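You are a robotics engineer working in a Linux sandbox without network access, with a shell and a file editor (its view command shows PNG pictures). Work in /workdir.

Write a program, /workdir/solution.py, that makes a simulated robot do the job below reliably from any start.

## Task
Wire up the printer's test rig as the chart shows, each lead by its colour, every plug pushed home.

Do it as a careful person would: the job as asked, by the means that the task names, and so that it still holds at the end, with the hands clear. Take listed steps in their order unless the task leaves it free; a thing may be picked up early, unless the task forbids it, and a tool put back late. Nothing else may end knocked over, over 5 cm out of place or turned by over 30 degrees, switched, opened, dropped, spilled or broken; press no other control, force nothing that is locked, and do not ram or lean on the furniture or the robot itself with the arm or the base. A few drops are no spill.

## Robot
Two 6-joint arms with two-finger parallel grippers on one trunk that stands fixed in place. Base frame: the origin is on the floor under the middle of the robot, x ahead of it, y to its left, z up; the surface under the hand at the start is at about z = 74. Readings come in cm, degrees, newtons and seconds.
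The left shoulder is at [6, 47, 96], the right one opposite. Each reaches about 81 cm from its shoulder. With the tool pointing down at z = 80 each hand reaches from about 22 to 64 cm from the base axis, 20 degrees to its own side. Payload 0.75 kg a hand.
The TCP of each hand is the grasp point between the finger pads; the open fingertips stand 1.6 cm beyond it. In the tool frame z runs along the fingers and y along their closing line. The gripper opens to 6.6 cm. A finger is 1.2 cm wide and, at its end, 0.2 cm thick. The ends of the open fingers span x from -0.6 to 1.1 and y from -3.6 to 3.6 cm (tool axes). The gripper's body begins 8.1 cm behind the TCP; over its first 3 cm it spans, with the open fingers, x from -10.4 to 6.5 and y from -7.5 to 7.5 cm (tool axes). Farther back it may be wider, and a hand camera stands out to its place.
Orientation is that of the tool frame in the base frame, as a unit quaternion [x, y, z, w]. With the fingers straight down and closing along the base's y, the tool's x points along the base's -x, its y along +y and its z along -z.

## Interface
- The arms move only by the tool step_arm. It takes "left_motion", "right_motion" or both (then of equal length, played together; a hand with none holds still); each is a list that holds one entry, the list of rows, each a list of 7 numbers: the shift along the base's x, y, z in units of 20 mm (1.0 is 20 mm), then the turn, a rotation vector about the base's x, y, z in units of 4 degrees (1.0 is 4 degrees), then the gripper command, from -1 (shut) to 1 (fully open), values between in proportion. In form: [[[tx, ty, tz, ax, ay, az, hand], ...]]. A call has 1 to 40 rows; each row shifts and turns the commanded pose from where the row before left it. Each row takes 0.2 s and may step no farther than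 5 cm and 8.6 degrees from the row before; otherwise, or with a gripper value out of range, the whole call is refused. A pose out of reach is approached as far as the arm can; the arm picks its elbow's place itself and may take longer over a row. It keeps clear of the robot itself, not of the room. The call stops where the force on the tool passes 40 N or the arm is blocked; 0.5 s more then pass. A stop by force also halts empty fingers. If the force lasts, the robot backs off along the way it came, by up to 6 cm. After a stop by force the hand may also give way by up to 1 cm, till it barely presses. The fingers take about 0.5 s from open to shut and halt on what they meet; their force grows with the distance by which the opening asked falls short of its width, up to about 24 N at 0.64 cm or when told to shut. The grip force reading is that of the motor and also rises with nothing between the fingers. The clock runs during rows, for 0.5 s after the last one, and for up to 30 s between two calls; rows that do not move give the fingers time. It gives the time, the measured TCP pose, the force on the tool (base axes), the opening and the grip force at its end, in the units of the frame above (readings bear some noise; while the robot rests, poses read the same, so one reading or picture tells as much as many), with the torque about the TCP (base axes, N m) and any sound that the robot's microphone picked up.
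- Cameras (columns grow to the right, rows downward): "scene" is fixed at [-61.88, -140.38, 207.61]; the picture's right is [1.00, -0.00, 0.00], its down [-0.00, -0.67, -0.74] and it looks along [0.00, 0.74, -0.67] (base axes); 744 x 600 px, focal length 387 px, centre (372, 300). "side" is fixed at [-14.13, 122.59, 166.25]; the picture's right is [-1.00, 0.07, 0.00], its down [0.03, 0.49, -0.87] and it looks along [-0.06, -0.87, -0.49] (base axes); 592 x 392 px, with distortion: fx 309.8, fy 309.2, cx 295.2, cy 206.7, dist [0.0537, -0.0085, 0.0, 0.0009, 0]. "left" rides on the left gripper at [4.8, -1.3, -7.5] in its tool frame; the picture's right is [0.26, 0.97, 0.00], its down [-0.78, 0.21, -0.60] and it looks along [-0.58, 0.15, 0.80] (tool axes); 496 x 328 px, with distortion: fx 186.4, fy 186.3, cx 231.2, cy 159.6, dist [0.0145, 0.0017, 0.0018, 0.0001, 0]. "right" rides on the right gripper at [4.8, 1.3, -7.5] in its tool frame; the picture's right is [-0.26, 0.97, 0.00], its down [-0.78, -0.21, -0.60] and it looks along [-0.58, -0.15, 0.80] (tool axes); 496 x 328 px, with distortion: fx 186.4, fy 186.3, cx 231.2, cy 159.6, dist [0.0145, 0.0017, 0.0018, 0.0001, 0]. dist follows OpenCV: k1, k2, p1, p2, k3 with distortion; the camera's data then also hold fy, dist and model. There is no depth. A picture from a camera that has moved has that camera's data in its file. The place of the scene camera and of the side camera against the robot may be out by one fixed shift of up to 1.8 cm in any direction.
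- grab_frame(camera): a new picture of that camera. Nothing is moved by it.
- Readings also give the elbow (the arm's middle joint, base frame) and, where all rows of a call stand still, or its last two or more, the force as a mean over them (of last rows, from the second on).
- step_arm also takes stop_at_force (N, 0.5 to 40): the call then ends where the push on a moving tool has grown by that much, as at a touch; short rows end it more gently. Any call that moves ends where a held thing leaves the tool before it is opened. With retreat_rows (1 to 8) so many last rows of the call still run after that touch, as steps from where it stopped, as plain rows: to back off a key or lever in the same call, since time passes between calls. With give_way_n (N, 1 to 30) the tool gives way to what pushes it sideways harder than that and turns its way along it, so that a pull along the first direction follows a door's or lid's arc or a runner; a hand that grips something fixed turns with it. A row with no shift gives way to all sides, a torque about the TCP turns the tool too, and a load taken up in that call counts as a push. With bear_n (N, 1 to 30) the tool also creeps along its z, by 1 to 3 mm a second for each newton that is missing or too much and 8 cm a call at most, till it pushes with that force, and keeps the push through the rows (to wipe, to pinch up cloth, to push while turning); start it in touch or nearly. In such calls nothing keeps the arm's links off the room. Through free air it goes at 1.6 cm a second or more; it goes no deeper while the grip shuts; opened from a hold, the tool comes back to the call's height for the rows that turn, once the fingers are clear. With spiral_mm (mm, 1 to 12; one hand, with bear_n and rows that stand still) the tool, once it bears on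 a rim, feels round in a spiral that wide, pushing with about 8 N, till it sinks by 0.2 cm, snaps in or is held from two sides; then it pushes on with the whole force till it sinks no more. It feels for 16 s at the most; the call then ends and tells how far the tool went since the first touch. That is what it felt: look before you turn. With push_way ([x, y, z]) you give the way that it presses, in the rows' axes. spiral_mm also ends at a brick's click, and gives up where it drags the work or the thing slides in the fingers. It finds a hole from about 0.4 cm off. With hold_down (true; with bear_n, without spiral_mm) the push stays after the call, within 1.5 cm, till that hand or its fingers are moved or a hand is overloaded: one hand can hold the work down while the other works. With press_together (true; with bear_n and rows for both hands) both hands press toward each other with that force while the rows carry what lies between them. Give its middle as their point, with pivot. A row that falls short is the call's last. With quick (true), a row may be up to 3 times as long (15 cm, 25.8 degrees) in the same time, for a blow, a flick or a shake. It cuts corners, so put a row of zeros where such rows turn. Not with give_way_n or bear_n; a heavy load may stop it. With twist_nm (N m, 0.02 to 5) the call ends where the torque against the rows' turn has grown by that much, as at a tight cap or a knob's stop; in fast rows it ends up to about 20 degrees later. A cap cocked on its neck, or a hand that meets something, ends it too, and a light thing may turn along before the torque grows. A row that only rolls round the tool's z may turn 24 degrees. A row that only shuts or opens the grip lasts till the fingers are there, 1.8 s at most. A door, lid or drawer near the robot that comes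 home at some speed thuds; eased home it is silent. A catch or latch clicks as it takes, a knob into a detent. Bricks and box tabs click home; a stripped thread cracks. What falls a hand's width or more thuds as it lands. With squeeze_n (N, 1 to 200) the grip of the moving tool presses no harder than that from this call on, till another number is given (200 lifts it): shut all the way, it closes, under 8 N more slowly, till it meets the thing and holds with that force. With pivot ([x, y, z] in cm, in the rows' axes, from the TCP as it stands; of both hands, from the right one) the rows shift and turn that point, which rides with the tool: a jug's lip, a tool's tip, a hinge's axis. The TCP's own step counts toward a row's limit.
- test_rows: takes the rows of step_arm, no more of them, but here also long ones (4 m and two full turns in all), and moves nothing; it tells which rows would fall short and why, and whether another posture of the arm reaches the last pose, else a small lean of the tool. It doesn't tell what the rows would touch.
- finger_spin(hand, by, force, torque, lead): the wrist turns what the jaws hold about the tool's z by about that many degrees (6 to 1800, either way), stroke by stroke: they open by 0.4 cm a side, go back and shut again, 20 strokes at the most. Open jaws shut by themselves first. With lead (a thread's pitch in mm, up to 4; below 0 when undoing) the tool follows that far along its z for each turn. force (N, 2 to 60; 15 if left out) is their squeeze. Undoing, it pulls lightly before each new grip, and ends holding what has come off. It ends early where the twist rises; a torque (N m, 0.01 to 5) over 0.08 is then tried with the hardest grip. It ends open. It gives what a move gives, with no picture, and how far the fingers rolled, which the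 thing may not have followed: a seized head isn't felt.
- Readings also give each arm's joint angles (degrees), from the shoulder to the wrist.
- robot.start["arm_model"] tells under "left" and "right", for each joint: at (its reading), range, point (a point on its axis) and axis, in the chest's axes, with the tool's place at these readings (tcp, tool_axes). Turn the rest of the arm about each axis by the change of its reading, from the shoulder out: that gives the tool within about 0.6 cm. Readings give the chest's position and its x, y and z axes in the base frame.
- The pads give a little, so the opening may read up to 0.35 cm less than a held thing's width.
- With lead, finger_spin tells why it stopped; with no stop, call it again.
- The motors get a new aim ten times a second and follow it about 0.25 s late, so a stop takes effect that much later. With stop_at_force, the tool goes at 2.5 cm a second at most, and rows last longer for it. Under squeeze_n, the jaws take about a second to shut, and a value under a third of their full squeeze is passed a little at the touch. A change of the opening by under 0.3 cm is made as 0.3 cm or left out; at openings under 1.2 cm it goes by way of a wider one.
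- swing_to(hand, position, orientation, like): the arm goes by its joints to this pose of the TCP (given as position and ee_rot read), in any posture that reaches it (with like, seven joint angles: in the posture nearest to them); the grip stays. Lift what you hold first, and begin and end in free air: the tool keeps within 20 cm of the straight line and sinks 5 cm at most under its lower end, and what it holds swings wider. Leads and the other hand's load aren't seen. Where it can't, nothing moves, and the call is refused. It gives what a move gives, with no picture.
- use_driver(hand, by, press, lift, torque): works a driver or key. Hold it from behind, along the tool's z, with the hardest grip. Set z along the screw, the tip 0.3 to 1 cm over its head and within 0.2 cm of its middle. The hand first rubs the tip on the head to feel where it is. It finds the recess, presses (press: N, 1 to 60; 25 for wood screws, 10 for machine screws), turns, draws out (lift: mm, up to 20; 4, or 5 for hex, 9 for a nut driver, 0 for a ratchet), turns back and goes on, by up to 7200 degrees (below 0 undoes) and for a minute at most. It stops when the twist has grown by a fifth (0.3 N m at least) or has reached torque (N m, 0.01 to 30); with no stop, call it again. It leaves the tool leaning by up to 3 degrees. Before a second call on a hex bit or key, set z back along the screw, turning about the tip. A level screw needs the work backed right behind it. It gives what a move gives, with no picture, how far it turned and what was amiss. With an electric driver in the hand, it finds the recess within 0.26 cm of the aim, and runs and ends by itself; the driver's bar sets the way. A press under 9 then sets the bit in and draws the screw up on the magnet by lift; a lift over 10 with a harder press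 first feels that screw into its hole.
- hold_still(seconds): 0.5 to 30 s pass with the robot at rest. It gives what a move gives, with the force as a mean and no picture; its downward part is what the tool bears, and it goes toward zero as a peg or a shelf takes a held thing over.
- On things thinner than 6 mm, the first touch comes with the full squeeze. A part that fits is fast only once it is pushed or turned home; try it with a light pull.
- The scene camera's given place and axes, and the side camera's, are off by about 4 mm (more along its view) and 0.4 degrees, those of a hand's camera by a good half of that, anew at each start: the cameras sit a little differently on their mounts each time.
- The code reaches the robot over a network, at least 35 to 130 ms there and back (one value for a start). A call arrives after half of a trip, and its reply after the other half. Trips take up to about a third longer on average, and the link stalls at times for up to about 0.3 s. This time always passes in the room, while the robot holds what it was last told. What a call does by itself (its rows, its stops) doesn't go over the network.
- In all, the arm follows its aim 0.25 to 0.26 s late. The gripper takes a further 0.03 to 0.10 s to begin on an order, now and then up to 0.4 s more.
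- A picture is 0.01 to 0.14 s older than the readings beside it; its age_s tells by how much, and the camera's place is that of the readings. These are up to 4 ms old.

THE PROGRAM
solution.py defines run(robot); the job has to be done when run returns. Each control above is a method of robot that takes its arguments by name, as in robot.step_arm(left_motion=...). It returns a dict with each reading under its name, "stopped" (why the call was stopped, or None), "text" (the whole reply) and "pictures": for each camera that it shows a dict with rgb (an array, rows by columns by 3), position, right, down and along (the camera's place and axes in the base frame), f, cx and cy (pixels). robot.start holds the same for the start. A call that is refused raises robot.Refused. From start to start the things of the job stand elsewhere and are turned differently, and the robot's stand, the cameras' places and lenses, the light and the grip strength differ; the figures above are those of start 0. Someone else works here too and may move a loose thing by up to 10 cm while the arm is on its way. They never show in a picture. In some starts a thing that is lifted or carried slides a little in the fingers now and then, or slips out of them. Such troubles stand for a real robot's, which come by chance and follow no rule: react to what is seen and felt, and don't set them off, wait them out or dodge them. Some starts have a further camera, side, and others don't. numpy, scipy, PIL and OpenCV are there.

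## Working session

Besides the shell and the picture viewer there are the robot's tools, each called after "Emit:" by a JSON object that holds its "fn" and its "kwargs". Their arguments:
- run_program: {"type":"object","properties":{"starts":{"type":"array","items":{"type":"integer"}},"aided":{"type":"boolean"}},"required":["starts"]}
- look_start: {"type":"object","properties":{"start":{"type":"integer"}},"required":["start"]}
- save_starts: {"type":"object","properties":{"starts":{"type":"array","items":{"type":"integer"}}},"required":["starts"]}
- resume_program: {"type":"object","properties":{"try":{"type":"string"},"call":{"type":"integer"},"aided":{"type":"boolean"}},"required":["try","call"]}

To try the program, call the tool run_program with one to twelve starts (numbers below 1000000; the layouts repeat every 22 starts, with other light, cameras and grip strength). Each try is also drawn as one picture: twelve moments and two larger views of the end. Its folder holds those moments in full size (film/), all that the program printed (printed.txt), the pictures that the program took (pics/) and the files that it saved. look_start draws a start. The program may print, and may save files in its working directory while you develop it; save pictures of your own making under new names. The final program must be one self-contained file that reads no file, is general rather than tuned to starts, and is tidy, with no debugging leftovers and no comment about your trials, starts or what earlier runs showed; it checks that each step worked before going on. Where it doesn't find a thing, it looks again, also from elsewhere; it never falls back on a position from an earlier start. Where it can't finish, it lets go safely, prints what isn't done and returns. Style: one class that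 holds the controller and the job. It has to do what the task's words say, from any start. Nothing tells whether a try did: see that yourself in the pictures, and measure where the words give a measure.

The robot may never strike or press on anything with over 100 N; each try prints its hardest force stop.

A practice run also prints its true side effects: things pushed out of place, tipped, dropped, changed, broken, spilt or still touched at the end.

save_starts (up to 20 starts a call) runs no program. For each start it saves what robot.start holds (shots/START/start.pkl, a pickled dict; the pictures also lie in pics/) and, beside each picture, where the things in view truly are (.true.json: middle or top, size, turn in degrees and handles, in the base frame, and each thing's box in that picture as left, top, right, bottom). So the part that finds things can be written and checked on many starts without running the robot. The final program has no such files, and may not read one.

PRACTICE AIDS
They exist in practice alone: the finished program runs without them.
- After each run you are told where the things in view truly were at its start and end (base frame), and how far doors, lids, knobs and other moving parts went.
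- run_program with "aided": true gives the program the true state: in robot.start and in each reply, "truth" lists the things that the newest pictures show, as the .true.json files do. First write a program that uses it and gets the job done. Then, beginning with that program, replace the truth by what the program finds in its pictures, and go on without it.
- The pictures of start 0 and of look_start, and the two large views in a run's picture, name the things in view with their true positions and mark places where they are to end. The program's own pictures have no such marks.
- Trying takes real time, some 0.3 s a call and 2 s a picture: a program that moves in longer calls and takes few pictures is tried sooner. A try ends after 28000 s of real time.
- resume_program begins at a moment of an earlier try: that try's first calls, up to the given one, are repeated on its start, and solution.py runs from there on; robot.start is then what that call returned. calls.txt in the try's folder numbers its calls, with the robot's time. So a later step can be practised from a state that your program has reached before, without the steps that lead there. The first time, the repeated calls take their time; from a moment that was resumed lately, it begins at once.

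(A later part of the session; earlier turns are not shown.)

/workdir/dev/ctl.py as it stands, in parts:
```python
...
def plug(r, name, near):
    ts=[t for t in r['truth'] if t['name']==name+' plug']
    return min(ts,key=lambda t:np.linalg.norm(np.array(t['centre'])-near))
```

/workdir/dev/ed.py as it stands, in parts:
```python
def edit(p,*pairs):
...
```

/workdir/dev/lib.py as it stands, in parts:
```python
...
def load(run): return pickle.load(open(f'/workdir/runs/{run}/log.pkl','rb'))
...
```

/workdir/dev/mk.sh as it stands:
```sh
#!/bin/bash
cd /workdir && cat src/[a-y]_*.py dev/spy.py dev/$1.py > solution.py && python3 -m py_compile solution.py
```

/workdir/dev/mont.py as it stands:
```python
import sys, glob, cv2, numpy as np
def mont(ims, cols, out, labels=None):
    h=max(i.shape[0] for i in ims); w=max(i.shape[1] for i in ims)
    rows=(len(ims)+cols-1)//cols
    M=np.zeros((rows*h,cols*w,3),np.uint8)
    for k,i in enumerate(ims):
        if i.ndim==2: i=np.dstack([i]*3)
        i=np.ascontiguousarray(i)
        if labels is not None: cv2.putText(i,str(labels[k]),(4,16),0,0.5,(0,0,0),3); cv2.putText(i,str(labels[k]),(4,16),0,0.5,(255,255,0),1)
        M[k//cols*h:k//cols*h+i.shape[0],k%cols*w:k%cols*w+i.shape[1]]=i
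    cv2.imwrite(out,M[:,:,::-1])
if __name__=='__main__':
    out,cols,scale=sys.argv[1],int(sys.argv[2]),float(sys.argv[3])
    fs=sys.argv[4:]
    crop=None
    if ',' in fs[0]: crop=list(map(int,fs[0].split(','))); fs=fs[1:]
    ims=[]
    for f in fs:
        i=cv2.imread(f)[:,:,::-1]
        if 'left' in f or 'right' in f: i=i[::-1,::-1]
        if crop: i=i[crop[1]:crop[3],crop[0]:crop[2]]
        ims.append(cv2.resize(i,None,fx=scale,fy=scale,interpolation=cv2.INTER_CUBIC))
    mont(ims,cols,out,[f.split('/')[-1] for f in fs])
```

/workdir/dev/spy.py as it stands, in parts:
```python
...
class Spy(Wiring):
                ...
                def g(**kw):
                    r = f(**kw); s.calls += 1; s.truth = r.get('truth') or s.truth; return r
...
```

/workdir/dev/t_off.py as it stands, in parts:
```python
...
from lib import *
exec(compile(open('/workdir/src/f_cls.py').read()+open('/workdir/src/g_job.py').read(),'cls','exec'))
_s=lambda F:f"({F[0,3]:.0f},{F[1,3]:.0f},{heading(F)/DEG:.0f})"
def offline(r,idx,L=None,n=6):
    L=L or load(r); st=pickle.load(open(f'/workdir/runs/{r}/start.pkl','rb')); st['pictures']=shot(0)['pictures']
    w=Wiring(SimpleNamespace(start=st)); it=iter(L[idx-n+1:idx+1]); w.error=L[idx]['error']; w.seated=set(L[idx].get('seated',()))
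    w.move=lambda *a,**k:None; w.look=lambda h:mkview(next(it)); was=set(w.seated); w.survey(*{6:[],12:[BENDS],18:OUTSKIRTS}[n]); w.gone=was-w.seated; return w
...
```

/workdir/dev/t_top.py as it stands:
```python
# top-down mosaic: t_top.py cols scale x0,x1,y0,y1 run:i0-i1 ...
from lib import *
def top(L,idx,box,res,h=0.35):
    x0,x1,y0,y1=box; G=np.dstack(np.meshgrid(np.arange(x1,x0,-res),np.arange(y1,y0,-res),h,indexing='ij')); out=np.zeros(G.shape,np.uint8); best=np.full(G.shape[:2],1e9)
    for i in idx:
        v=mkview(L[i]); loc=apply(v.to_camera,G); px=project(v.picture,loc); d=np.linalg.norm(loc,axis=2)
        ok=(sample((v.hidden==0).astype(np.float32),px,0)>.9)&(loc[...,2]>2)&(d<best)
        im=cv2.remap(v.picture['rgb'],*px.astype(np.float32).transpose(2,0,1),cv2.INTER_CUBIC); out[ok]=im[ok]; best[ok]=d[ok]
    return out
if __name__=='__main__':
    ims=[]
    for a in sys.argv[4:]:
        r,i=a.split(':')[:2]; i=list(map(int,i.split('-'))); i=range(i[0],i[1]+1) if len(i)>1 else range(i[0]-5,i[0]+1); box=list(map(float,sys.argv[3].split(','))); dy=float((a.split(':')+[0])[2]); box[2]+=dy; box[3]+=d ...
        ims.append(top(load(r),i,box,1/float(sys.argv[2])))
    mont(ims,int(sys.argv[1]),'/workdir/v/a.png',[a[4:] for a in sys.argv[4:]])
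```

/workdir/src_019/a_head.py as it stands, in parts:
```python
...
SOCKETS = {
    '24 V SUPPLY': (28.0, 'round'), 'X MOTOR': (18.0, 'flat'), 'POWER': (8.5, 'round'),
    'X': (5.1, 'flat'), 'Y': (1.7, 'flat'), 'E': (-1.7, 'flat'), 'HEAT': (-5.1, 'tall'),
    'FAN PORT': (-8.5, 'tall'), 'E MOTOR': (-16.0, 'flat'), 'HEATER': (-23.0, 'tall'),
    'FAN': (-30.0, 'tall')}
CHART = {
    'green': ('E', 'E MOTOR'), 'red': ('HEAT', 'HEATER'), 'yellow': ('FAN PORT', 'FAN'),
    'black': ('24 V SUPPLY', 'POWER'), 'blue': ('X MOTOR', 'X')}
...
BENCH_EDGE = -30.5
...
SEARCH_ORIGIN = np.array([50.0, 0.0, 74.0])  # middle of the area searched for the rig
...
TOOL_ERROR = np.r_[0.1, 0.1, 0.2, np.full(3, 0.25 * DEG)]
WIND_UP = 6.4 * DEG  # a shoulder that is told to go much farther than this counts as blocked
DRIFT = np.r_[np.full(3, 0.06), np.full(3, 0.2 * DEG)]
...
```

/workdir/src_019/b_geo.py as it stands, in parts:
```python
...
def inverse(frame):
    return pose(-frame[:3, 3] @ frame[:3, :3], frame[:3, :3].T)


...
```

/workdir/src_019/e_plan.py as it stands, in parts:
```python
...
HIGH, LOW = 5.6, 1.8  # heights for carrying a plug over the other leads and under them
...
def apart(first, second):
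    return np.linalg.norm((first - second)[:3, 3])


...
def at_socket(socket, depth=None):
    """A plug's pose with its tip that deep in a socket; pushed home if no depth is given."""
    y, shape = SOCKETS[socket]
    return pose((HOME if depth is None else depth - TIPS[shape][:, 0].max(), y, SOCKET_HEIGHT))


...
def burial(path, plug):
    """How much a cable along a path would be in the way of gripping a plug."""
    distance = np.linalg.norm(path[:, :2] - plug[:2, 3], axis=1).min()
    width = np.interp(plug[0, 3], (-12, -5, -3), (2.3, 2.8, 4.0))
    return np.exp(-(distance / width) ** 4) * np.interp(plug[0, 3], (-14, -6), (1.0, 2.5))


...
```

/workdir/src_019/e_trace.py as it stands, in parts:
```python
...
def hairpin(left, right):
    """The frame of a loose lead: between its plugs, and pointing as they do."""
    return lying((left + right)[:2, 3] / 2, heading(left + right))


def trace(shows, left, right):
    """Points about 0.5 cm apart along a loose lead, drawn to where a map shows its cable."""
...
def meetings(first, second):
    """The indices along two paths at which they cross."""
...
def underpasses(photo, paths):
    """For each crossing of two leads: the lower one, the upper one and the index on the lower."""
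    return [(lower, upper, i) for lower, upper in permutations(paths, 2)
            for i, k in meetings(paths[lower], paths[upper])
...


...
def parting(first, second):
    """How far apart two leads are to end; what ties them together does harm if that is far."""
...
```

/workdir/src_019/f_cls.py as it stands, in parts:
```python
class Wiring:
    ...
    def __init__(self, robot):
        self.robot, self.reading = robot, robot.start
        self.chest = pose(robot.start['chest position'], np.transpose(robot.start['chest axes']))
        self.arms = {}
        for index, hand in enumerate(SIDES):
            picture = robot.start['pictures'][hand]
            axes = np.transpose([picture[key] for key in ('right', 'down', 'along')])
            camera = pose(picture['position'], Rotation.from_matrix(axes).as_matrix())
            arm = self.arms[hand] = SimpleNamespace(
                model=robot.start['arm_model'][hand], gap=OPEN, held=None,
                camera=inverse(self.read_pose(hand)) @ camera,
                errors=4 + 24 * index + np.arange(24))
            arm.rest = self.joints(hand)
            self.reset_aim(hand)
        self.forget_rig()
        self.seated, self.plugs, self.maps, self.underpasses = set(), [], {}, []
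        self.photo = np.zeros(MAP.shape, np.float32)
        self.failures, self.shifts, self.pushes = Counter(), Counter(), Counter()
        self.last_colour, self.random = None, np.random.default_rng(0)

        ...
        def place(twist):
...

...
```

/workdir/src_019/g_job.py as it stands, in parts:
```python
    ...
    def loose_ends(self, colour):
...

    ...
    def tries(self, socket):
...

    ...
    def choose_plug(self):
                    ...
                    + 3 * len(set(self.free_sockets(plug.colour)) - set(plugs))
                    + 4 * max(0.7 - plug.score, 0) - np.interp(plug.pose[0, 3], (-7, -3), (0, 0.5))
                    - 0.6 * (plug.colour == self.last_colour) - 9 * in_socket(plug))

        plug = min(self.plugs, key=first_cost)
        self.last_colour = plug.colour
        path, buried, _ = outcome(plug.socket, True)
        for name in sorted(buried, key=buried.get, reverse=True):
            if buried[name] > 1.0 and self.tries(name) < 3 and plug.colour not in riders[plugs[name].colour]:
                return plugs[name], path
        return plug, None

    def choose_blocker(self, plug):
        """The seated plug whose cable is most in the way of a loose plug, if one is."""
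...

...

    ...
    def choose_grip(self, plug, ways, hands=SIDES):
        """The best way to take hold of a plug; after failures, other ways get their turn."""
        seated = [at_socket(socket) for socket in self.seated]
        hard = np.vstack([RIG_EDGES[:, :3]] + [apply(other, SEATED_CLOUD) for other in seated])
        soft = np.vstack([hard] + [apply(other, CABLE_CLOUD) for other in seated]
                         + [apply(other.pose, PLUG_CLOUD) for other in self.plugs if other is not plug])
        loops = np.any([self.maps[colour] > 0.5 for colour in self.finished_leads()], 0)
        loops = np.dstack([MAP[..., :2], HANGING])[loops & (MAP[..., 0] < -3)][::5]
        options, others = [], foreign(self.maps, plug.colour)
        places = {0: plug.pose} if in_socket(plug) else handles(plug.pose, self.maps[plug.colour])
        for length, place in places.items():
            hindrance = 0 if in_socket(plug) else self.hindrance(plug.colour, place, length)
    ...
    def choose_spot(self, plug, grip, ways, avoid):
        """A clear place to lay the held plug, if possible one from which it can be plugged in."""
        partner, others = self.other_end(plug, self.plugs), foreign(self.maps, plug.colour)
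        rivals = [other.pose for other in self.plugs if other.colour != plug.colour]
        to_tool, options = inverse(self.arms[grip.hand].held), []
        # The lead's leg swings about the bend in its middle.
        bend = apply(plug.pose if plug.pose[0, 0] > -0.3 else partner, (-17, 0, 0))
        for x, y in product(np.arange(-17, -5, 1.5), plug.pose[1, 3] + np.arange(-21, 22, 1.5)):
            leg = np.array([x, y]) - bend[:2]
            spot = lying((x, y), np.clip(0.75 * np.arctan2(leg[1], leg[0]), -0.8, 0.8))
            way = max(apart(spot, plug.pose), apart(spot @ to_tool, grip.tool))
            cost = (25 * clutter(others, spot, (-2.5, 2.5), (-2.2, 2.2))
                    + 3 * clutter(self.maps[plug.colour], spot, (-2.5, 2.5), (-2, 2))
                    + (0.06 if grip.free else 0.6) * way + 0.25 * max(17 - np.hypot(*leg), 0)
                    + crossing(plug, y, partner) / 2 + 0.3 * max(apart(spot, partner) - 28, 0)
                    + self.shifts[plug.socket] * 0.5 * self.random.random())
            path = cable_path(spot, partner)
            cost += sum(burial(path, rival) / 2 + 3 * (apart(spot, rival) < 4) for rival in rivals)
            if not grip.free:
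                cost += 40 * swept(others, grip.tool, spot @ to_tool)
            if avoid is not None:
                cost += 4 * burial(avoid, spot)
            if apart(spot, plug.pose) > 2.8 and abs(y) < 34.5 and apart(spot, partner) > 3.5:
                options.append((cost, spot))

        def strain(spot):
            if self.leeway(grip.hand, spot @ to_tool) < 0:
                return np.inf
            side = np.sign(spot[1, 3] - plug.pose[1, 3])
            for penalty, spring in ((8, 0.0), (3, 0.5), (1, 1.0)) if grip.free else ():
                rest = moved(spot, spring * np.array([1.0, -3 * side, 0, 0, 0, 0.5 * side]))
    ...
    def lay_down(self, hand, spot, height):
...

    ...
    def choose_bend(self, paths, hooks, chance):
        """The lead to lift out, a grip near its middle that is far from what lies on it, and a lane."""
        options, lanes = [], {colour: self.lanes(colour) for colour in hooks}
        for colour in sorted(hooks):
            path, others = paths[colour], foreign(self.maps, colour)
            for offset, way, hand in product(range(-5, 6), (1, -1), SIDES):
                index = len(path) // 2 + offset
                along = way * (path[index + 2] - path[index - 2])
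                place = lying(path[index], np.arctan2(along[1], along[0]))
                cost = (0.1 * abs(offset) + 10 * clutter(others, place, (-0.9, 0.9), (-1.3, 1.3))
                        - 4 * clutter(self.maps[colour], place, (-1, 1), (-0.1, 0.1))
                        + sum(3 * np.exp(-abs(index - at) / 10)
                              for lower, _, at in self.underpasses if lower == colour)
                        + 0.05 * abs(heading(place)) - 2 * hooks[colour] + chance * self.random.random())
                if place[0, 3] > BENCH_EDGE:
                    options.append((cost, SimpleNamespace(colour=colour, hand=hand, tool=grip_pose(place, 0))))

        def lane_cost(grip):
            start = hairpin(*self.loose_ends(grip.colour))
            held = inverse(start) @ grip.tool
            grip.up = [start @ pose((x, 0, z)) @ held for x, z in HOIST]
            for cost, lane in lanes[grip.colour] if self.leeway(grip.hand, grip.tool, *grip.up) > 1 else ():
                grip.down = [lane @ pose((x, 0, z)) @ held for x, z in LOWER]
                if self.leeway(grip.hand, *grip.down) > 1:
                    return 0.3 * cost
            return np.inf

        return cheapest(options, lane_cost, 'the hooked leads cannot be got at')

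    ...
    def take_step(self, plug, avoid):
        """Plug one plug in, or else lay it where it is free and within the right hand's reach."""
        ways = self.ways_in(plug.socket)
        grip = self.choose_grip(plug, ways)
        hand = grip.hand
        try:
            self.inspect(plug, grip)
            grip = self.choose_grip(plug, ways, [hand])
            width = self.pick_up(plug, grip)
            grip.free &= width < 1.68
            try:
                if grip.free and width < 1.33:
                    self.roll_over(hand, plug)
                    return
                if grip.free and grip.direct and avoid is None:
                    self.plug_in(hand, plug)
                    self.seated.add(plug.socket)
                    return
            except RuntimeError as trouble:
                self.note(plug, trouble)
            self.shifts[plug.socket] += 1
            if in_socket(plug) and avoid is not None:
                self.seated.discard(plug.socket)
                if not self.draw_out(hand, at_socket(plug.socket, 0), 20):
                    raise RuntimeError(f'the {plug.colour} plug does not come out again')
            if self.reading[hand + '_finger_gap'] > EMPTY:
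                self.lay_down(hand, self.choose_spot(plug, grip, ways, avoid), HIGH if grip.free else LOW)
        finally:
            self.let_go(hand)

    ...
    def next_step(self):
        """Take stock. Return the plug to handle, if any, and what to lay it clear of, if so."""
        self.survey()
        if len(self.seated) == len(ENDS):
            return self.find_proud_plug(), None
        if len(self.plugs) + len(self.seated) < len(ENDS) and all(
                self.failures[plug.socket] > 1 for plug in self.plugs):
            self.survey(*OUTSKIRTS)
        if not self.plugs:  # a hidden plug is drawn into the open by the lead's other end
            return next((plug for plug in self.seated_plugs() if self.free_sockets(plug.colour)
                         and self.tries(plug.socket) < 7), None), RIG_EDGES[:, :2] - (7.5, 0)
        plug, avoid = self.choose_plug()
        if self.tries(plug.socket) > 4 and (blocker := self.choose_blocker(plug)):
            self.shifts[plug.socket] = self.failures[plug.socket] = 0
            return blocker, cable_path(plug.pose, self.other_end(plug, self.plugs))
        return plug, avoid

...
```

View /workdir/v/a.png

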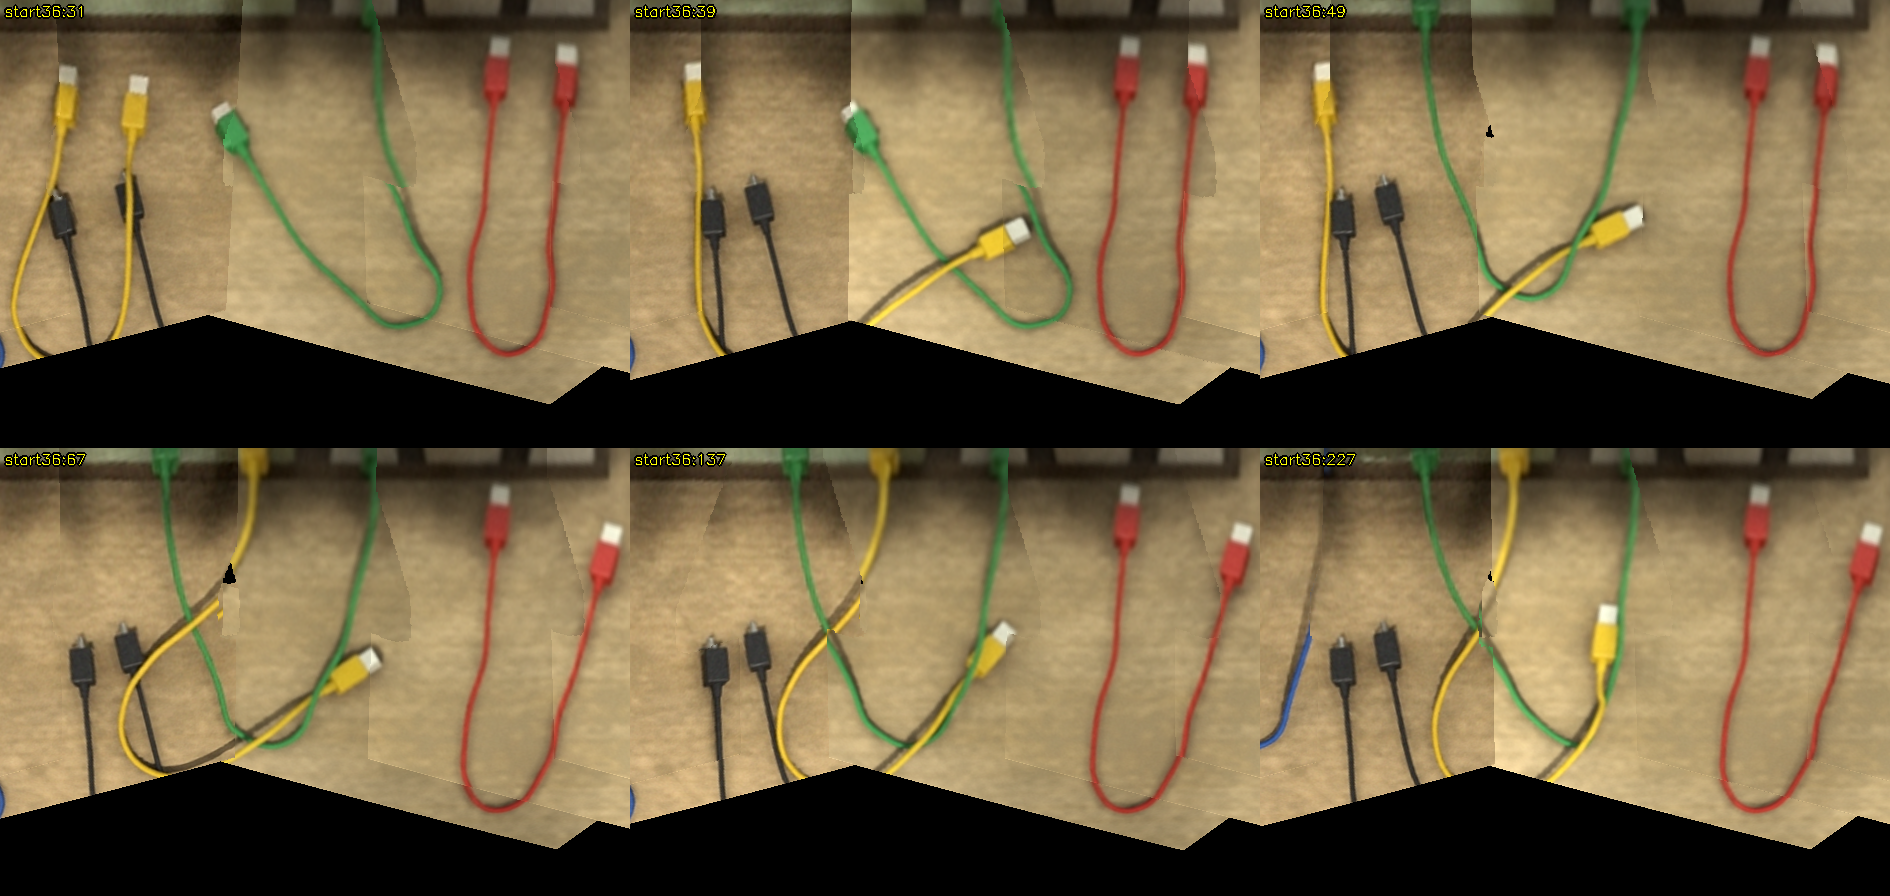

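```bash
cd /workdir/dev; cat lib.py | head -40; python3 - <<'E'
from lib import *
L=load('019_start12'); T=L[-1]['truth']
for t in T:
    if 'plug' in str(t.get('name')): print(t)
E
```

```text
import glob,pickle,time,sys,warnings,json
for f in sorted(glob.glob('/workdir/src/[a-e]_*.py')): exec(compile(open(f).read(),f,'exec'))
from mont import mont
np.set_printoptions(precision=2,suppress=True,linewidth=190)
def load(run): return pickle.load(open(f'/workdir/runs/{run}/log.pkl','rb'))
def shot(s): return pickle.load(open(f'/workdir/shots/{s}/start.pkl','rb'))
def tp(r,h): return pose(r[h+'_position'],Rotation.from_quat(r[h+'_ee_rot']).as_matrix())
def NOM(h): s=SIDES[h]; return pose([4.77,-1.28*s,-7.53],turn('ZXZ',(-90-15*s)*DEG,36.6*DEG,np.pi))
def gray(pic): return cv2.GaussianBlur(pic['rgb'].astype(np.float32).mean(2),(0,0),.7)
def dots(pic,px,sc=2,col=(0,255,255),im=None):
    if im is None: im=cv2.resize(pic['rgb'],None,fx=sc,fy=sc,interpolation=cv2.INTER_CUBIC)
    for q in px: cv2.circle(im,np.int32((q+.5)*sc),1,col,-1)
    return im
def views(sel=lambda r,k,l:True):
    import os
    CAL=pickle.load(open('/workdir/dev/cal.pkl','rb')); D=pickle.load(open('/workdir/dev/err.pkl','rb')); U=np.r_[1,1,1,DEG,DEG,DEG]
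    for r in sorted({k[0] for k in CAL}):
        L=load(r); st=pickle.load(open(f'/workdir/runs/{r}/start.pkl','rb')); ch=pose(st['chest position'],np.transpose(st['chest axes']))
        sd=np.r_[np.array([.5,.3,.3,1.6,1.1,2.2])*DEG,U*[.05,.05,.15,.15,.15,.15],.3,.2,.05]; ft=lambda R,J: np.c_[J,np.kron(np.eye(2),R[:3,:3]),np.eye(6)[:,:3]]*sd; co={}
        for h in SIDES:
            V=D[r,h]
            if len(V)<4: continue
            F=np.vstack([ft(v['R'],v['J']) for v in V]); K=F@F.T+np.kron(np.eye(len(V)),np.diag((U*[.03,.03,.03,.07,.1,.07])**2))
            for i,v in enumerate(V): K[6*i:6*i+6,6*i:6*i+6]+=v['P']*2
            co[h]=F.T@np.linalg.solve(K,np.concatenate([v['e'] for v in V]))
        for k,l in enumerate(L):
            h=l['cam']
            if h not in co or not sel(r,k,l): continue
            X,T,O=CAL[r,k]; R,J=forward(st['arm_model'][h],l['q']); R=moved(ch@R,-O); T=moved(R,ft(R,J)@co[h]); P=[]
            for t in l['truth']:
                if 'plug' in t['name']:
                    c=t['name'].split()[0]; F=pose(np.array(t['centre'])-O,turn('Z',(t['yaw']+90)*DEG))@pose((1.2-t['size'][2]/2,0,0)); P.append((c,F))
            yield SimpleNamespace(run=r,k=k,tag=l['tag'],hand=h,picture=l['pic'],rgb=cv2.GaussianBlur(l['pic']['rgb'].astype(np.float32),(0,0),.7),grey=gray(l['pic']),hidden=cover(l['pic'],inverse(X),fingers(l['gap']),4),gap=l['gap'],tool=T,to_camera=inverse(T@X),truth=P,camera=X)
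def plugcrop(v,c,F,half=36,sc=4,parts=None):
    p0=project(v.picture,apply(v.to_camera@F,[(-.3,0,0)]))[0].round().astype(int)-half
    im=cv2.warpAffine(v.picture['rgb'],np.float32([[sc,0,(-p0[0]+.5)*sc-.5],[0,sc,(-p0[1]+.5)*sc-.5]]),(2*half*sc,)*2,flags=cv2.INTER_CUBIC)
    for parts,col in (([BODY,SLEEVE,STUB,TIP[c]],(255,0,255)),([BODY,SLEEVE,STUB],(0,255,255))):
        for q in outline(v.picture,v.to_camera@F,parts)[1]: cv2.circle(im,np.int32((q-p0+.5)*sc),1,col,-1)
    return np.ascontiguousarray(im[::-1,::-1])
def mkview(l,grow=4):
{'name': 'black plug', 'centre': [47.3, 25.0, 77.4], 'size': [1.6, 1.2, 3.4], 'yaw': 91.0, 'tilt': 91, 'foot_top_z': [76.7, 78.0]}
{'name': 'black plug', 'centre': [47.3, 5.5, 77.4], 'size': [1.6, 1.2, 3.4], 'yaw': 90.0, 'tilt': 89, 'foot_top_z': [76.8, 78.1]}
{'name': 'blue plug', 'centre': [47.3, 15.0, 77.4], 'size': [1.6, 1.2, 3.3], 'yaw': -90.0, 'tilt': 90, 'foot_top_z': [76.8, 78.0]}
{'name': 'blue plug', 'centre': [47.3, 2.1, 77.4], 'size': [1.6, 1.2, 3.3], 'yaw': -90.0, 'tilt': 90, 'foot_top_z': [76.8, 78.0]}
{'name': 'green plug', 'centre': [47.3, -4.7, 77.4], 'size': [1.6, 1.2, 3.3], 'yaw': -90.0, 'tilt': 90, 'foot_top_z': [76.8, 78.0]}
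{'name': 'green plug', 'centre': [47.3, -19.0, 77.4], 'size': [1.6, 1.2, 3.3], 'yaw': -90.0, 'tilt': 90, 'foot_top_z': [76.8, 78.0]}
{'name': 'red plug', 'centre': [47.4, -8.1, 77.4], 'size': [1.6, 1.2, 3.7], 'yaw': -90.0, 'tilt': 91, 'foot_top_z': [76.8, 78.0]}
{'name': 'red plug', 'centre': [47.4, -26.0, 77.4], 'size': [1.6, 1.2, 3.7], 'yaw': -91.0, 'tilt': 90, 'foot_top_z': [76.8, 78.0]}
{'name': 'yellow plug', 'centre': [47.4, -11.5, 77.4], 'size': [1.6, 1.2, 3.7], 'yaw': -90.0, 'tilt': 90, 'foot_top_z': [76.8, 78.0]}
{'name': 'yellow plug', 'centre': [47.4, -33.0, 77.4], 'size': [1.6, 1.2, 3.7], 'yaw': -90.0, 'tilt': 90, 'foot_top_z': [76.8, 78.0]}
```

```bash
cd /workdir/dev; python3 - <<'E'
from lib import *
import os
for d in sorted(glob.glob('/workdir/runs/01[2-9]*')):
    r=os.path.basename(d)
    try: L=load(r)
    except Exception as e: continue
    seen=set()
    for i,l in enumerate(L):
        for t in l['truth'] or []:
            if 'plug' in t['name'] and abs(t['centre'][2]-77.4)<.15 and min(abs(t['centre'][0]-x) for x in (47.35,52.35))<.25 and t['yaw']>0: seen.add((t['name'],round(t['centre'][1])))
    if seen: print(r,seen)
E
ls /workdir/runs/019_start12; grep -c "does not go into" /workdir/runs/01[4-9]*/printed.txt | grep -v ":0"
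```

```text
015_start0 {('green plug', 0)}
015_start11 {('green plug', -9), ('green plug', 5)}
019_start12 {('black plug', 6), ('black plug', 25)}
calls.txt
film
film.png
log.pkl
moves.pkl
pics
printed.txt
solution.py
start.pkl
/workdir/runs/015_start0/printed.txt:1
```

```bash
cd /workdir/dev; python3 t_top.py 2 12 -31,1,-36,38 019_start13:4-15 019_start13:17-28 019_start0:4-15 019_start0:17-28 019_start15:4-15 019_start15:17-28
```

```text
(no output)
```

View /workdir/v/a.png

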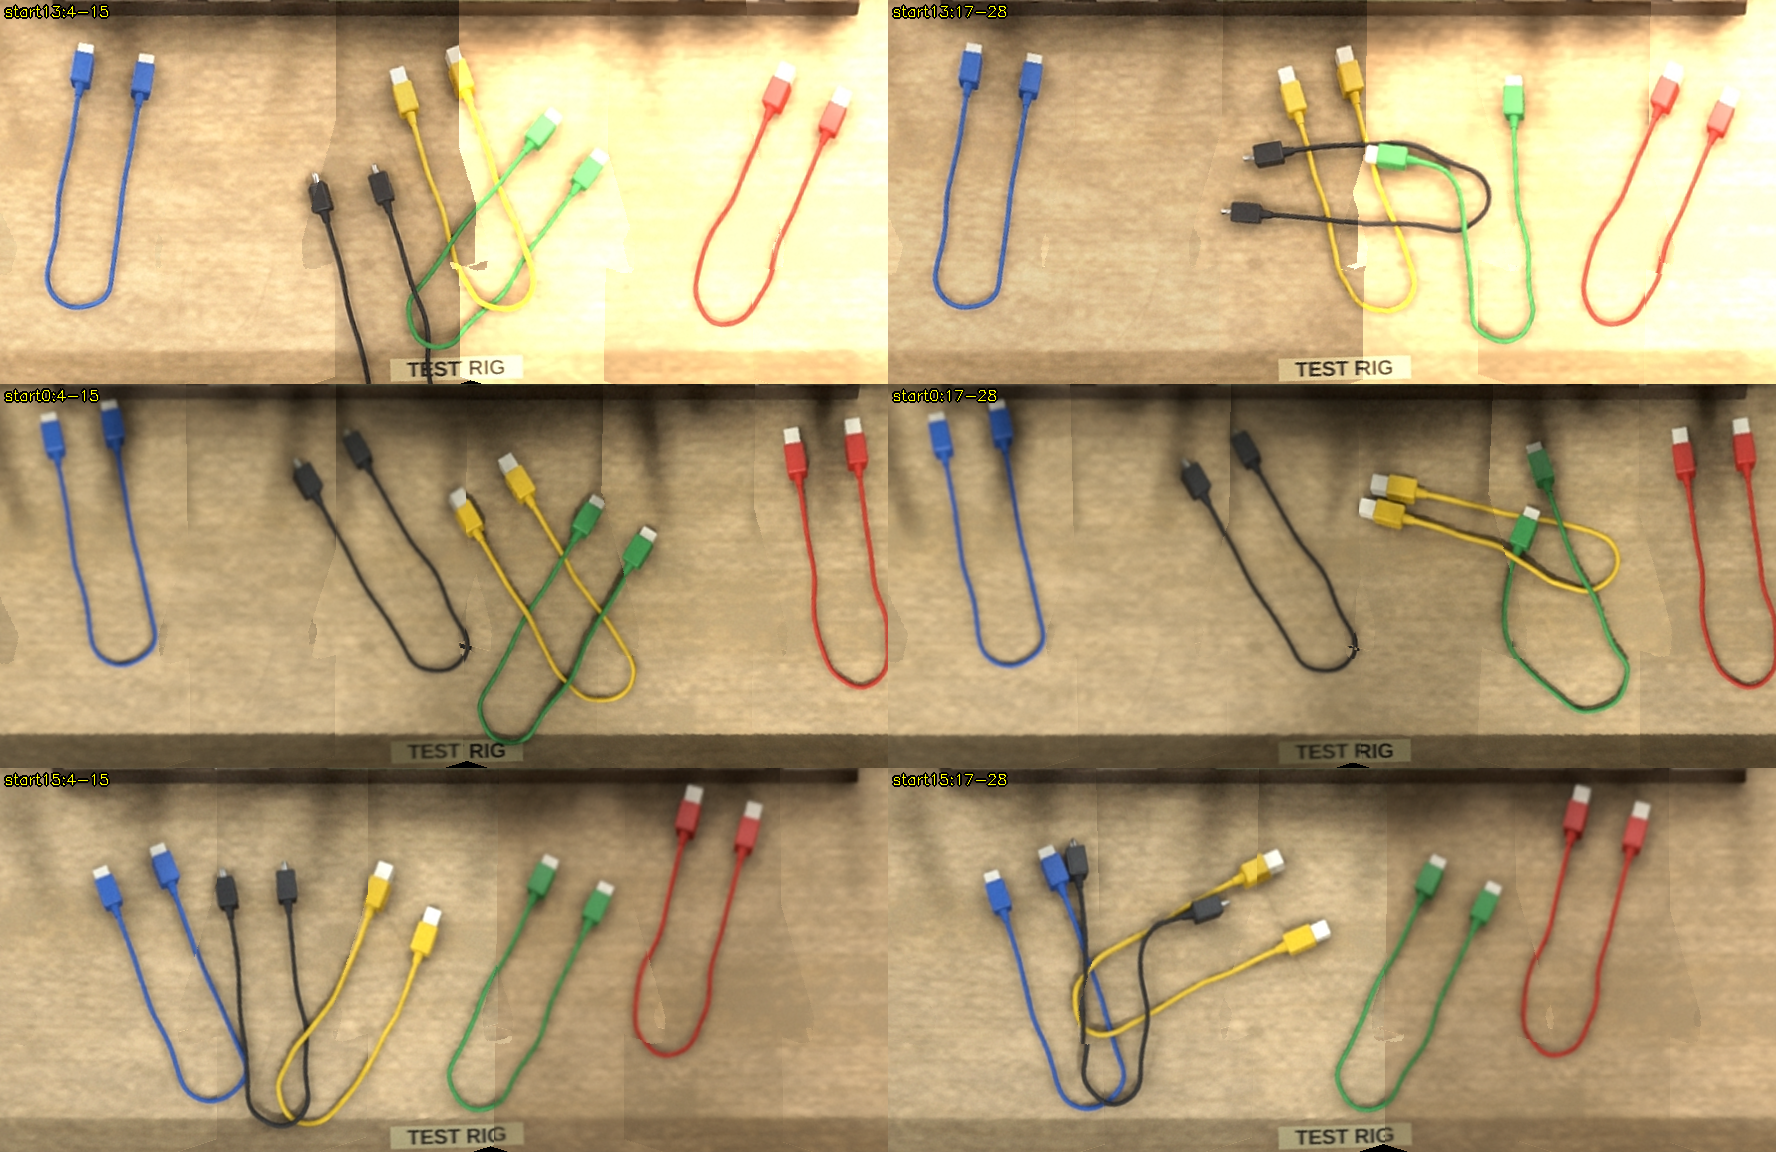

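```bash
cd /workdir/dev; cat e12.py t_un.py; grep -h "HOIST" ../runs/019_*/printed.txt; grep -h -m3 "!!" ../runs/019_start2/printed.txt; python3 t_top.py 2 12 -31,1,-36,38 019_start2:4-15 019_start7:4-15 019_start12:4-15 019_start7:17-28 019_start12:17-28 019_start16:4-15
```

```text
class Ex(Spy):
    def lift_out(s, g):
        hand=g.hand; s.hover(hand,g.tool); s.arms[hand].gap=2.4; s.settle(hand,moved(g.tool,(0,0,1.5)),(.25,.25,.3)); s.move({hand:[moved(g.tool,(0,0,-.45))]},1.0,0.0); s.set_gap(hand,0.)
        B={u for l,u,_ in s.underpasses if l==g.colour}; O=SEARCH_ORIGIN-s.error[:3]
        for t in g.up+g.down:
            s.move({hand:[t]},1.0); s.look(hand); s.robot.grab_frame(camera='scene')
            print('T',t[:3,3].round().astype(int),*[f"{x['name'][:3]}{(np.array(x['centre'])-O).round(1)}" for x in s.truth if x['name'] in [b+' lead' for b in B]],'|',*[(np.array(x['centre'])-O).round().astype(int) for x in s.truth if x['name']==g.colour+' plug'])
        s.let_go(hand); s.survey(BENDS); raise KeyError
def run(robot):
    w = Ex(robot)
    try: w.run()
    except KeyError: pass
    finally: w.save(); print(' ' * 2500)
from t_off import *
from t_off import _s
for r in runs('017*'):
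    L=load(r); L=L[:4]+L[10:16]+L[4:10]; t=time.time(); w=offline(r,15,L,12)
    paths={c:trace(w.maps[c],*e) for c in CHART if len(e:=w.loose_ends(c))==2}; w.underpasses=underpasses(w.photo,paths)
    pairs={(l,u) for l,u,_ in w.underpasses}; hooked=Counter(p[0] for p in pairs if p[::-1] in pairs and parting(*p)>8); s=''
    if hooked: g=w.choose_bend(paths,hooked,0); s=f'{g.colour} {g.hand} {_s(g.tool)} lane {_s(g.down[-1] @ inverse(g.tool) @ hairpin(*w.loose_ends(g.colour)))}'
    else: p,av=w.choose_plug(); s=f'first {p.colour} {p.socket} {av is not None}'
    print(r[4:],len(w.plugs),*[f'{u[:3]}/{l[:3]}{i//2}' for l,u,i in w.underpasses],s,'| reach',round(min(w.leeway(h,w.station(h,x,y,z,p)) for h in SIDES for x,ys,z,p in [BENDS] for y in ys)),round(time.time()-t))
P HOIST green r (-29,-5,109) lane (-7,-13,26)
P HOIST yellow r (-25,6,-120) lane (-7,-8,9)
P HOIST green r (-28,0,113) lane (-7,-9,9)
P HOIST black l (-28,16,-127) lane (-8,16,-9)
P HOIST green r (-28,-6,-124) lane (-10,-12,9)
P HOIST green r (-29,-6,-112) lane (-10,-12,9)
P HOIST green r (-29,-7,-102) lane (-10,-12,9)
P HOIST green r (-29,-7,-105) lane (-10,-11,9)
P HOIST black l (-22,1,110) lane (-7,18,0)
      !! ["right hand out of reach, approached as far as the arm can: row 9 (row 9: the arm would meet the robot's body; short by 2.7 cm and 1.0 degrees)"]
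      !! ["right hand out of reach, approached as far as the arm can: row 2 (row 2: the arm would meet the robot's body; short by 0.5 cm and 0.0 degrees)"]
      !! ["right hand out of reach, approached as far as the arm can: row 1 (row 1: the arm would meet the robot's body; short by 0.6 cm and 0.0 degrees)"]
```

View /workdir/v/a.png

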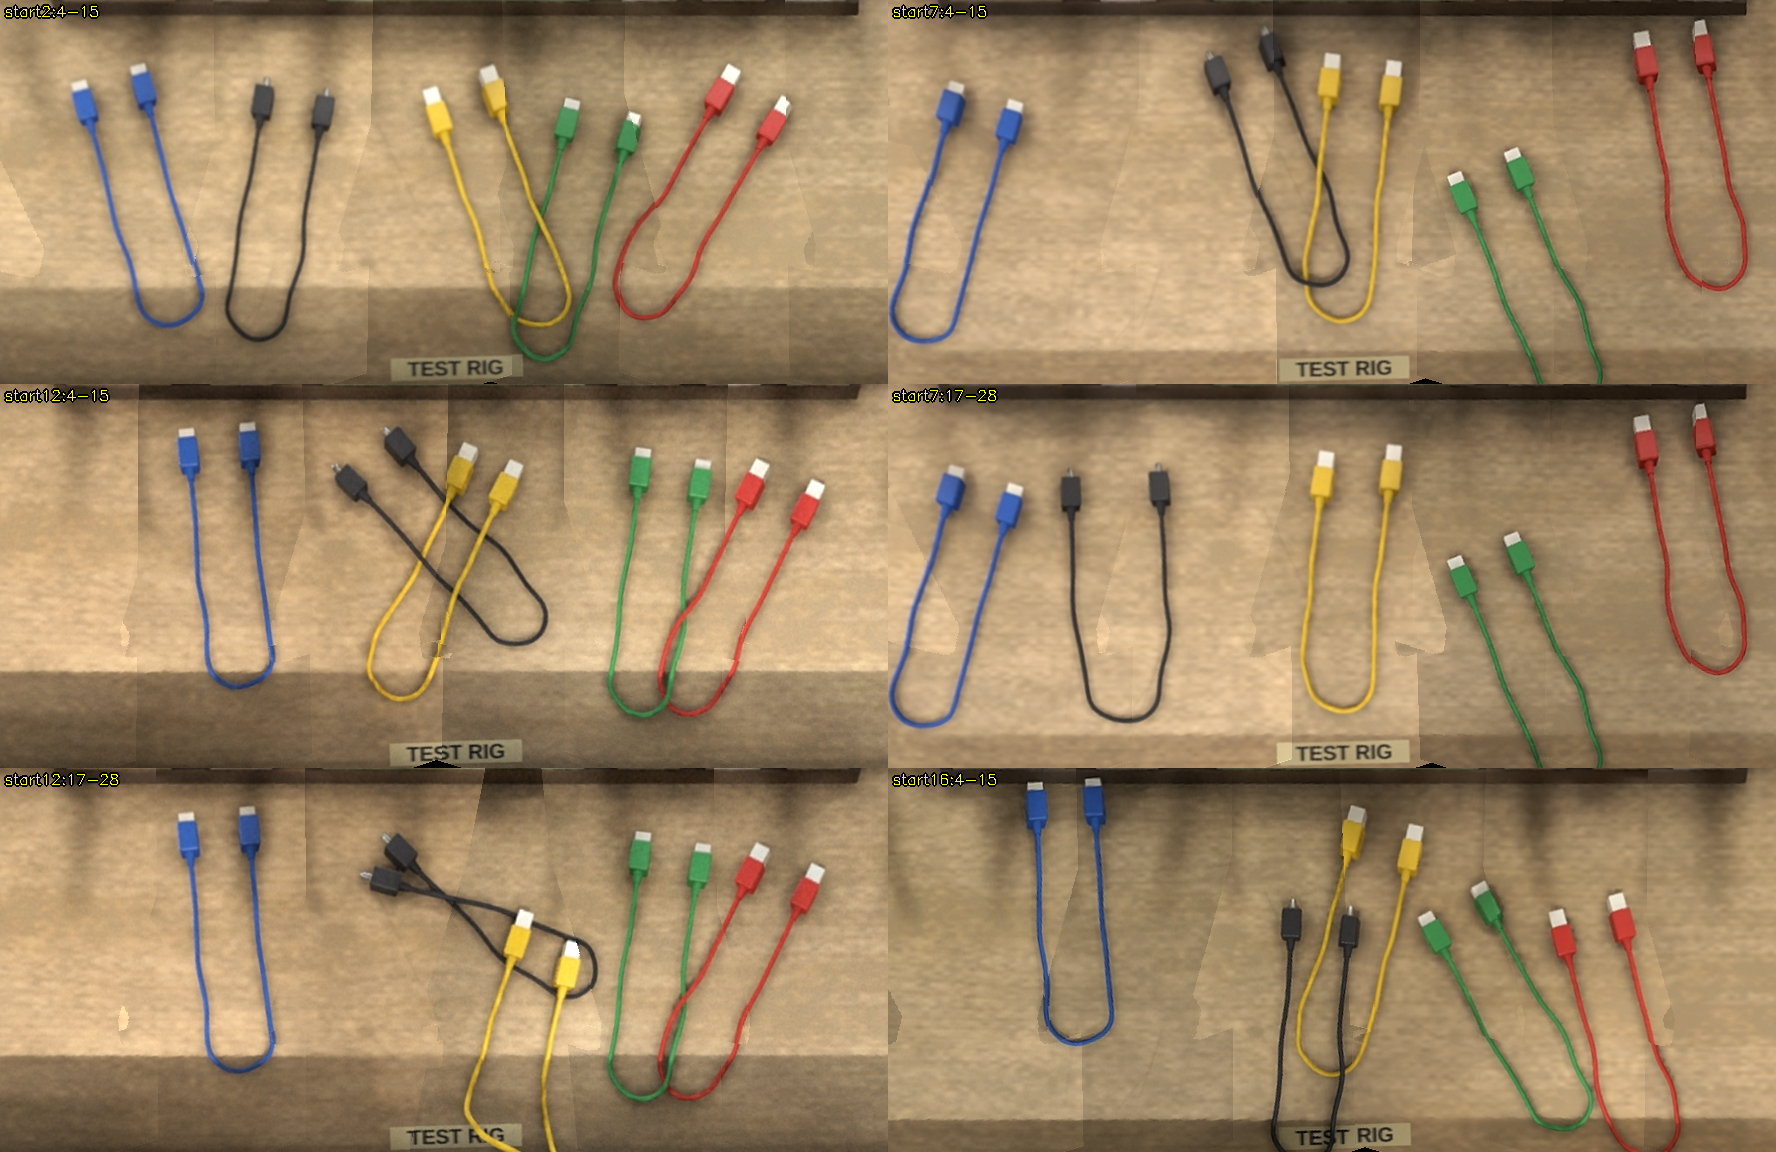

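```bash
cd /workdir; diff -r src src_019 && echo same; cd dev; python3 - <<'E'
from ed import edit
edit('src/g_job.py',
("""        seated = [at_socket(socket) for socket in self.seated]
        hard""","""        seated = [at_socket(socket) for socket in self.seated - {plug.socket}]
        hard"""),
("""            if buried[name] > 1.0 and self.tries(name) < 3 and plug.colour not in riders[plugs[name].colour]:
""","""            pinned = any(map(self.free_sockets, riders[plugs[name].colour]))
            if buried[name] > 1.0 and self.tries(name) < 3 and not pinned:
"""),
("""                    + self.shifts[plug.socket] * 0.5 * self.random.random())
""","""                    + sum(3 * np.exp(-(apart(spot, old) / 3) ** 2) for old in self.spots[plug.socket]))
"""),
("""                cost += 4 * burial(avoid, spot)
            if apart(spot, plug.pose) > 2.8 and""","""                cost += 4 * burial(avoid, spot) + 1.5 * len(meetings(avoid[:, :2], path[:15, :2]))
            if apart(spot, plug.pose) > least and"""),
("""        # The lead's leg swings about""","""        least = np.interp(self.shifts[plug.socket], (2, 6), (2.8, 6.0))
        # The lead's leg swings about"""),
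("""                self.lay_down(hand, self.choose_spot(plug, grip, ways, avoid), HIGH if grip.free else LOW)
""","""                spot = self.choose_spot(plug, grip, ways, avoid)
                self.spots[plug.socket].append(spot)
                self.lay_down(hand, spot, HIGH if grip.free else LOW)
"""),
("""        if self.tries(plug.socket) > 4 and (blocker := self.choose_blocker(plug)):
            self.shifts[plug.socket] = self.failures[plug.socket] = 0
""","""        if self.tries(plug.socket) > 6 + 4 * self.rescues[plug.socket] and (
                blocker := self.choose_blocker(plug)):
            self.rescues[plug.socket] += 1
"""),
("""                if place[0, 3] > BENCH_EDGE:
""","""                if place[0, 3] > max(BENCH_EDGE, NEAREST - SEARCH_ORIGIN[0] + self.error[0]):
"""))
edit('src/f_cls.py',
("""        self.failures, self.shifts, self.pushes = Counter(), Counter(), Counter()
""","""        self.failures, self.shifts, self.pushes, self.rescues = (Counter() for _ in range(4))
        self.spots = {socket: [] for socket in SOCKETS}
"""))
edit('src/a_head.py',("""WIND_UP =""","""NEAREST = 20.5  # the least x in the base frame at which a hand gets down to the bench
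WIND_UP ="""))
E
cat > t_un2.py <<'E'
from t_off import *
from t_off import _s
for r in sys.argv[1:]:
    L=load(r); t=time.time(); w=offline(r,15,L,12)
    paths={c:trace(w.maps[c],*e) for c in CHART if len(e:=w.loose_ends(c))==2}; w.underpasses=underpasses(w.photo,paths)
    pairs={(l,u) for l,u,_ in w.underpasses}; hooked=Counter(p[0] for p in pairs if p[::-1] in pairs and parting(*p)>8); s=''
    if hooked: g=w.choose_bend(paths,hooked,0); s=f'{g.colour} {g.hand} {_s(g.tool)} lane {_s(g.down[-1] @ inverse(g.tool) @ hairpin(*w.loose_ends(g.colour)))}'
    print(r[4:],w.error[:3],len(w.plugs),*[f'{u[:3]}/{l[:3]}{i//2}' for l,u,i in w.underpasses],s,round(time.time()-t))
E
python3 t_un2.py 019_start2 019_start12 019_start0; grep -B2 -A12 -m1 "HOIST" ../runs/019_start2/printed.txt | cut -c1-220
```

```text
same
start2 [ 1.8  -7.28 -0.07] 10 yel/gre8 gre/yel17 green right (-27,-5,-142) lane (-10,-12,9) 5
start12 [1.76 3.36 0.06] 10 red/gre30 gre/red19 bla/yel7 yel/bla12 yel/bla31 yel/bla34 yellow right (-25,6,-120) lane (-7,-8,9) 11
start0 [-3.13 -2.2  -0.01] 10 yel/gre9 gre/yel15 gre/yel28 gre/yel34 green right (-29,-5,109) lane (-7,-13,26) 4
S [15] call 33 t 28 blu(-8,31,16)88 blu(-7,26,16)88 bla(-8,16,-10)87 bla(-9,11,-9)88 yel(-9,1,19)92 yel(-7,-3,20)92 gre(-9,-9,-15)90 gre(-11,-14,-18)92 red(-7,-22,-30)92 red(-10,-26,-30)90
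P X yel/gre8 gre/yel17
P HOIST green r (-28,-6,-124) lane (-10,-12,9)
      !! ["right hand out of reach, approached as far as the arm can: row 9 (row 9: the arm would meet the robot's body; short by 2.7 cm and 1.0 degrees)"]
     [16] hover r rig 0.91 74 [-0.04 -0.02 -0.    0.09 -0.    0.03]
      !! ["right hand out of reach, approached as far as the arm can: row 2 (row 2: the arm would meet the robot's body; short by 0.5 cm and 0.0 degrees)"]
         settle FNone err [1.51 2.19 4.67] [ 0.7 -0.1 -0.6] f [0.8, 1.8, 1.7] g 2.39 
      !! ["right hand out of reach, approached as far as the arm can: row 1 (row 1: the arm would meet the robot's body; short by 0.6 cm and 0.0 degrees)"]
         let_go F0.0 err [-0.16 -0.21 -0.38] [-0.2  0.1 -0. ] f [0.2, 2.1, 2.4] g 2.39 
         let_go F0.0 err [-0.32 -0.47 -0.91] [-1.2 -0.   0.6] f [0.2, -1.0, -4.5] g 6.58 
Setback: the fingers came down on something.
S [28] call 56 t 64 blu(-8,31,16)86 blu(-7,26,16)88 bla(-8,16,-10)87 bla(-9,11,-9)87 yel(-9,1,19)93 yel(-7,-3,19)92 gre(-10,-9,-14)88 gre(-11,-14,-18)92 red(-7,-22,-29)92 red(-10,-26,-31)90
P X yel/gre8 gre/yel17
P HOIST green r (-29,-6,-112) lane (-10,-12,9)
      !! ["right hand out of reach, approached as far as the arm can: row 9 (row 9: the arm would meet the robot's body; short by 1.3 cm and 7.0 degrees)"]
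```

```bash
cd /workdir/dev; sed -i 's/^NEAREST = 20.5/NEAREST = 22.5/' ../src/a_head.py; cat > e13.py <<'E'
import os
_V = int(os.getcwd().split('start')[-1]) // 22 % 3 if 'start' in os.getcwd() else 0
HOIST = {1: [(0,5),(-1,11),(3,18),(9,25),(10,20),(18,18),(13,27)], 2: [(0,5),(-1,11),(3,18),(9,25),(10,33)], 0: [(0,5),(-1,11),(3,17),(12,19),(22,17),(16,27)]}[_V]
print('T variant', _V, os.getcwd())
E
cat e12.py >> e13.py; sed -i 's/^for r in sys.argv\[1:\]:/import t_off\nt_off.HOIST=eval(sys.argv[1])\nfor r in sys.argv[2:]:/' t_un2.py; (python3 t_un2.py "[(0,5),(-1,11),(3,18),(9,25),(10,33)]" 019_start2 019_start12 019_start0 019_start13 019_start15 & python3 t_un2.py "[(0,5),(-1,11),(3,17),(12,19),(22,17),(16,27)]" 019_start2 019_start12 019_start0 019_start13 019_start15 > /tmp/b; wait; cat /tmp/b) 2>&1 | cut -c1-200; ./mk.sh e13
```

```text
start2 [ 1.8  -7.28 -0.07] 10 yel/gre8 gre/yel17 yellow left (-26,-5,-115) lane (-7,-2,-9) 4
start12 [1.76 3.36 0.06] 10 red/gre30 gre/red19 bla/yel7 yel/bla12 yel/bla31 yel/bla34 yellow right (-25,3,118) lane (-8,-8,9) 5
start0 [-3.13 -2.2  -0.01] 10 yel/gre9 gre/yel15 gre/yel28 gre/yel34 green right (-29,-5,109) lane (-7,-13,26) 4
Traceback (most recent call last):
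  File "/workdir/dev/t_un2.py", line 9, in <module>
    if hooked: g=w.choose_bend(paths,hooked,0); s=f'{g.colour} {g.hand} {_s(g.tool)} lane {_s(g.down[-1] @ inverse(g.tool) @ hairpin(*w.loose_ends(g.colour)))}'
                 ~~~~~~~~~~~~~^^^^^^^^^^^^^^^^
  File "cls", line 674, in choose_bend
  File "/workdir/src/e_plan.py", line 139, in cheapest
    raise RuntimeError(complaint)
RuntimeError: the hooked leads cannot be got at
start2 [ 1.8  -7.28 -0.07] 10 yel/gre8 gre/yel17 yellow left (-25,-9,127) lane (-7,-2,-9) 4
start12 [1.76 3.36 0.06] 10 red/gre30 gre/red19 bla/yel7 yel/bla12 yel/bla31 yel/bla34 yellow right (-25,6,-120) lane (-7,-8,9) 5
start0 [-3.13 -2.2  -0.01] 10 yel/gre9 gre/yel15 gre/yel28 gre/yel34 green right (-29,-5,109) lane (-7,-13,26) 4
start13 [-3.25 -1.91  0.03] 10 yel/gre27 yel/gre32 bla/gre16 gre/bla27 green right (-28,0,113) lane (-7,-9,9) 4
start15 [-3.34 -6.94 -0.08] 10 bla/yel18 yel/bla29 black left (-28,16,-127) lane (-8,16,-9) 3
```

```bash
cd /workdir/dev; python3 t_un2.py "[(0,5),(-1,11),(3,18),(9,25),(14,30)]" 019_start13 019_start15 2>&1 | cut -c1-200; sed -i 's/(10,33)/(14,30)/' e13.py; ./mk.sh e13
```

```text
start13 [-3.25 -1.91  0.03] 10 yel/gre27 yel/gre32 bla/gre16 gre/bla27 green right (-28,0,113) lane (-7,-9,9) 4
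start15 [-3.34 -6.94 -0.08] 10 bla/yel18 yel/bla29 black left (-28,16,-127) lane (-8,16,-9) 4
```

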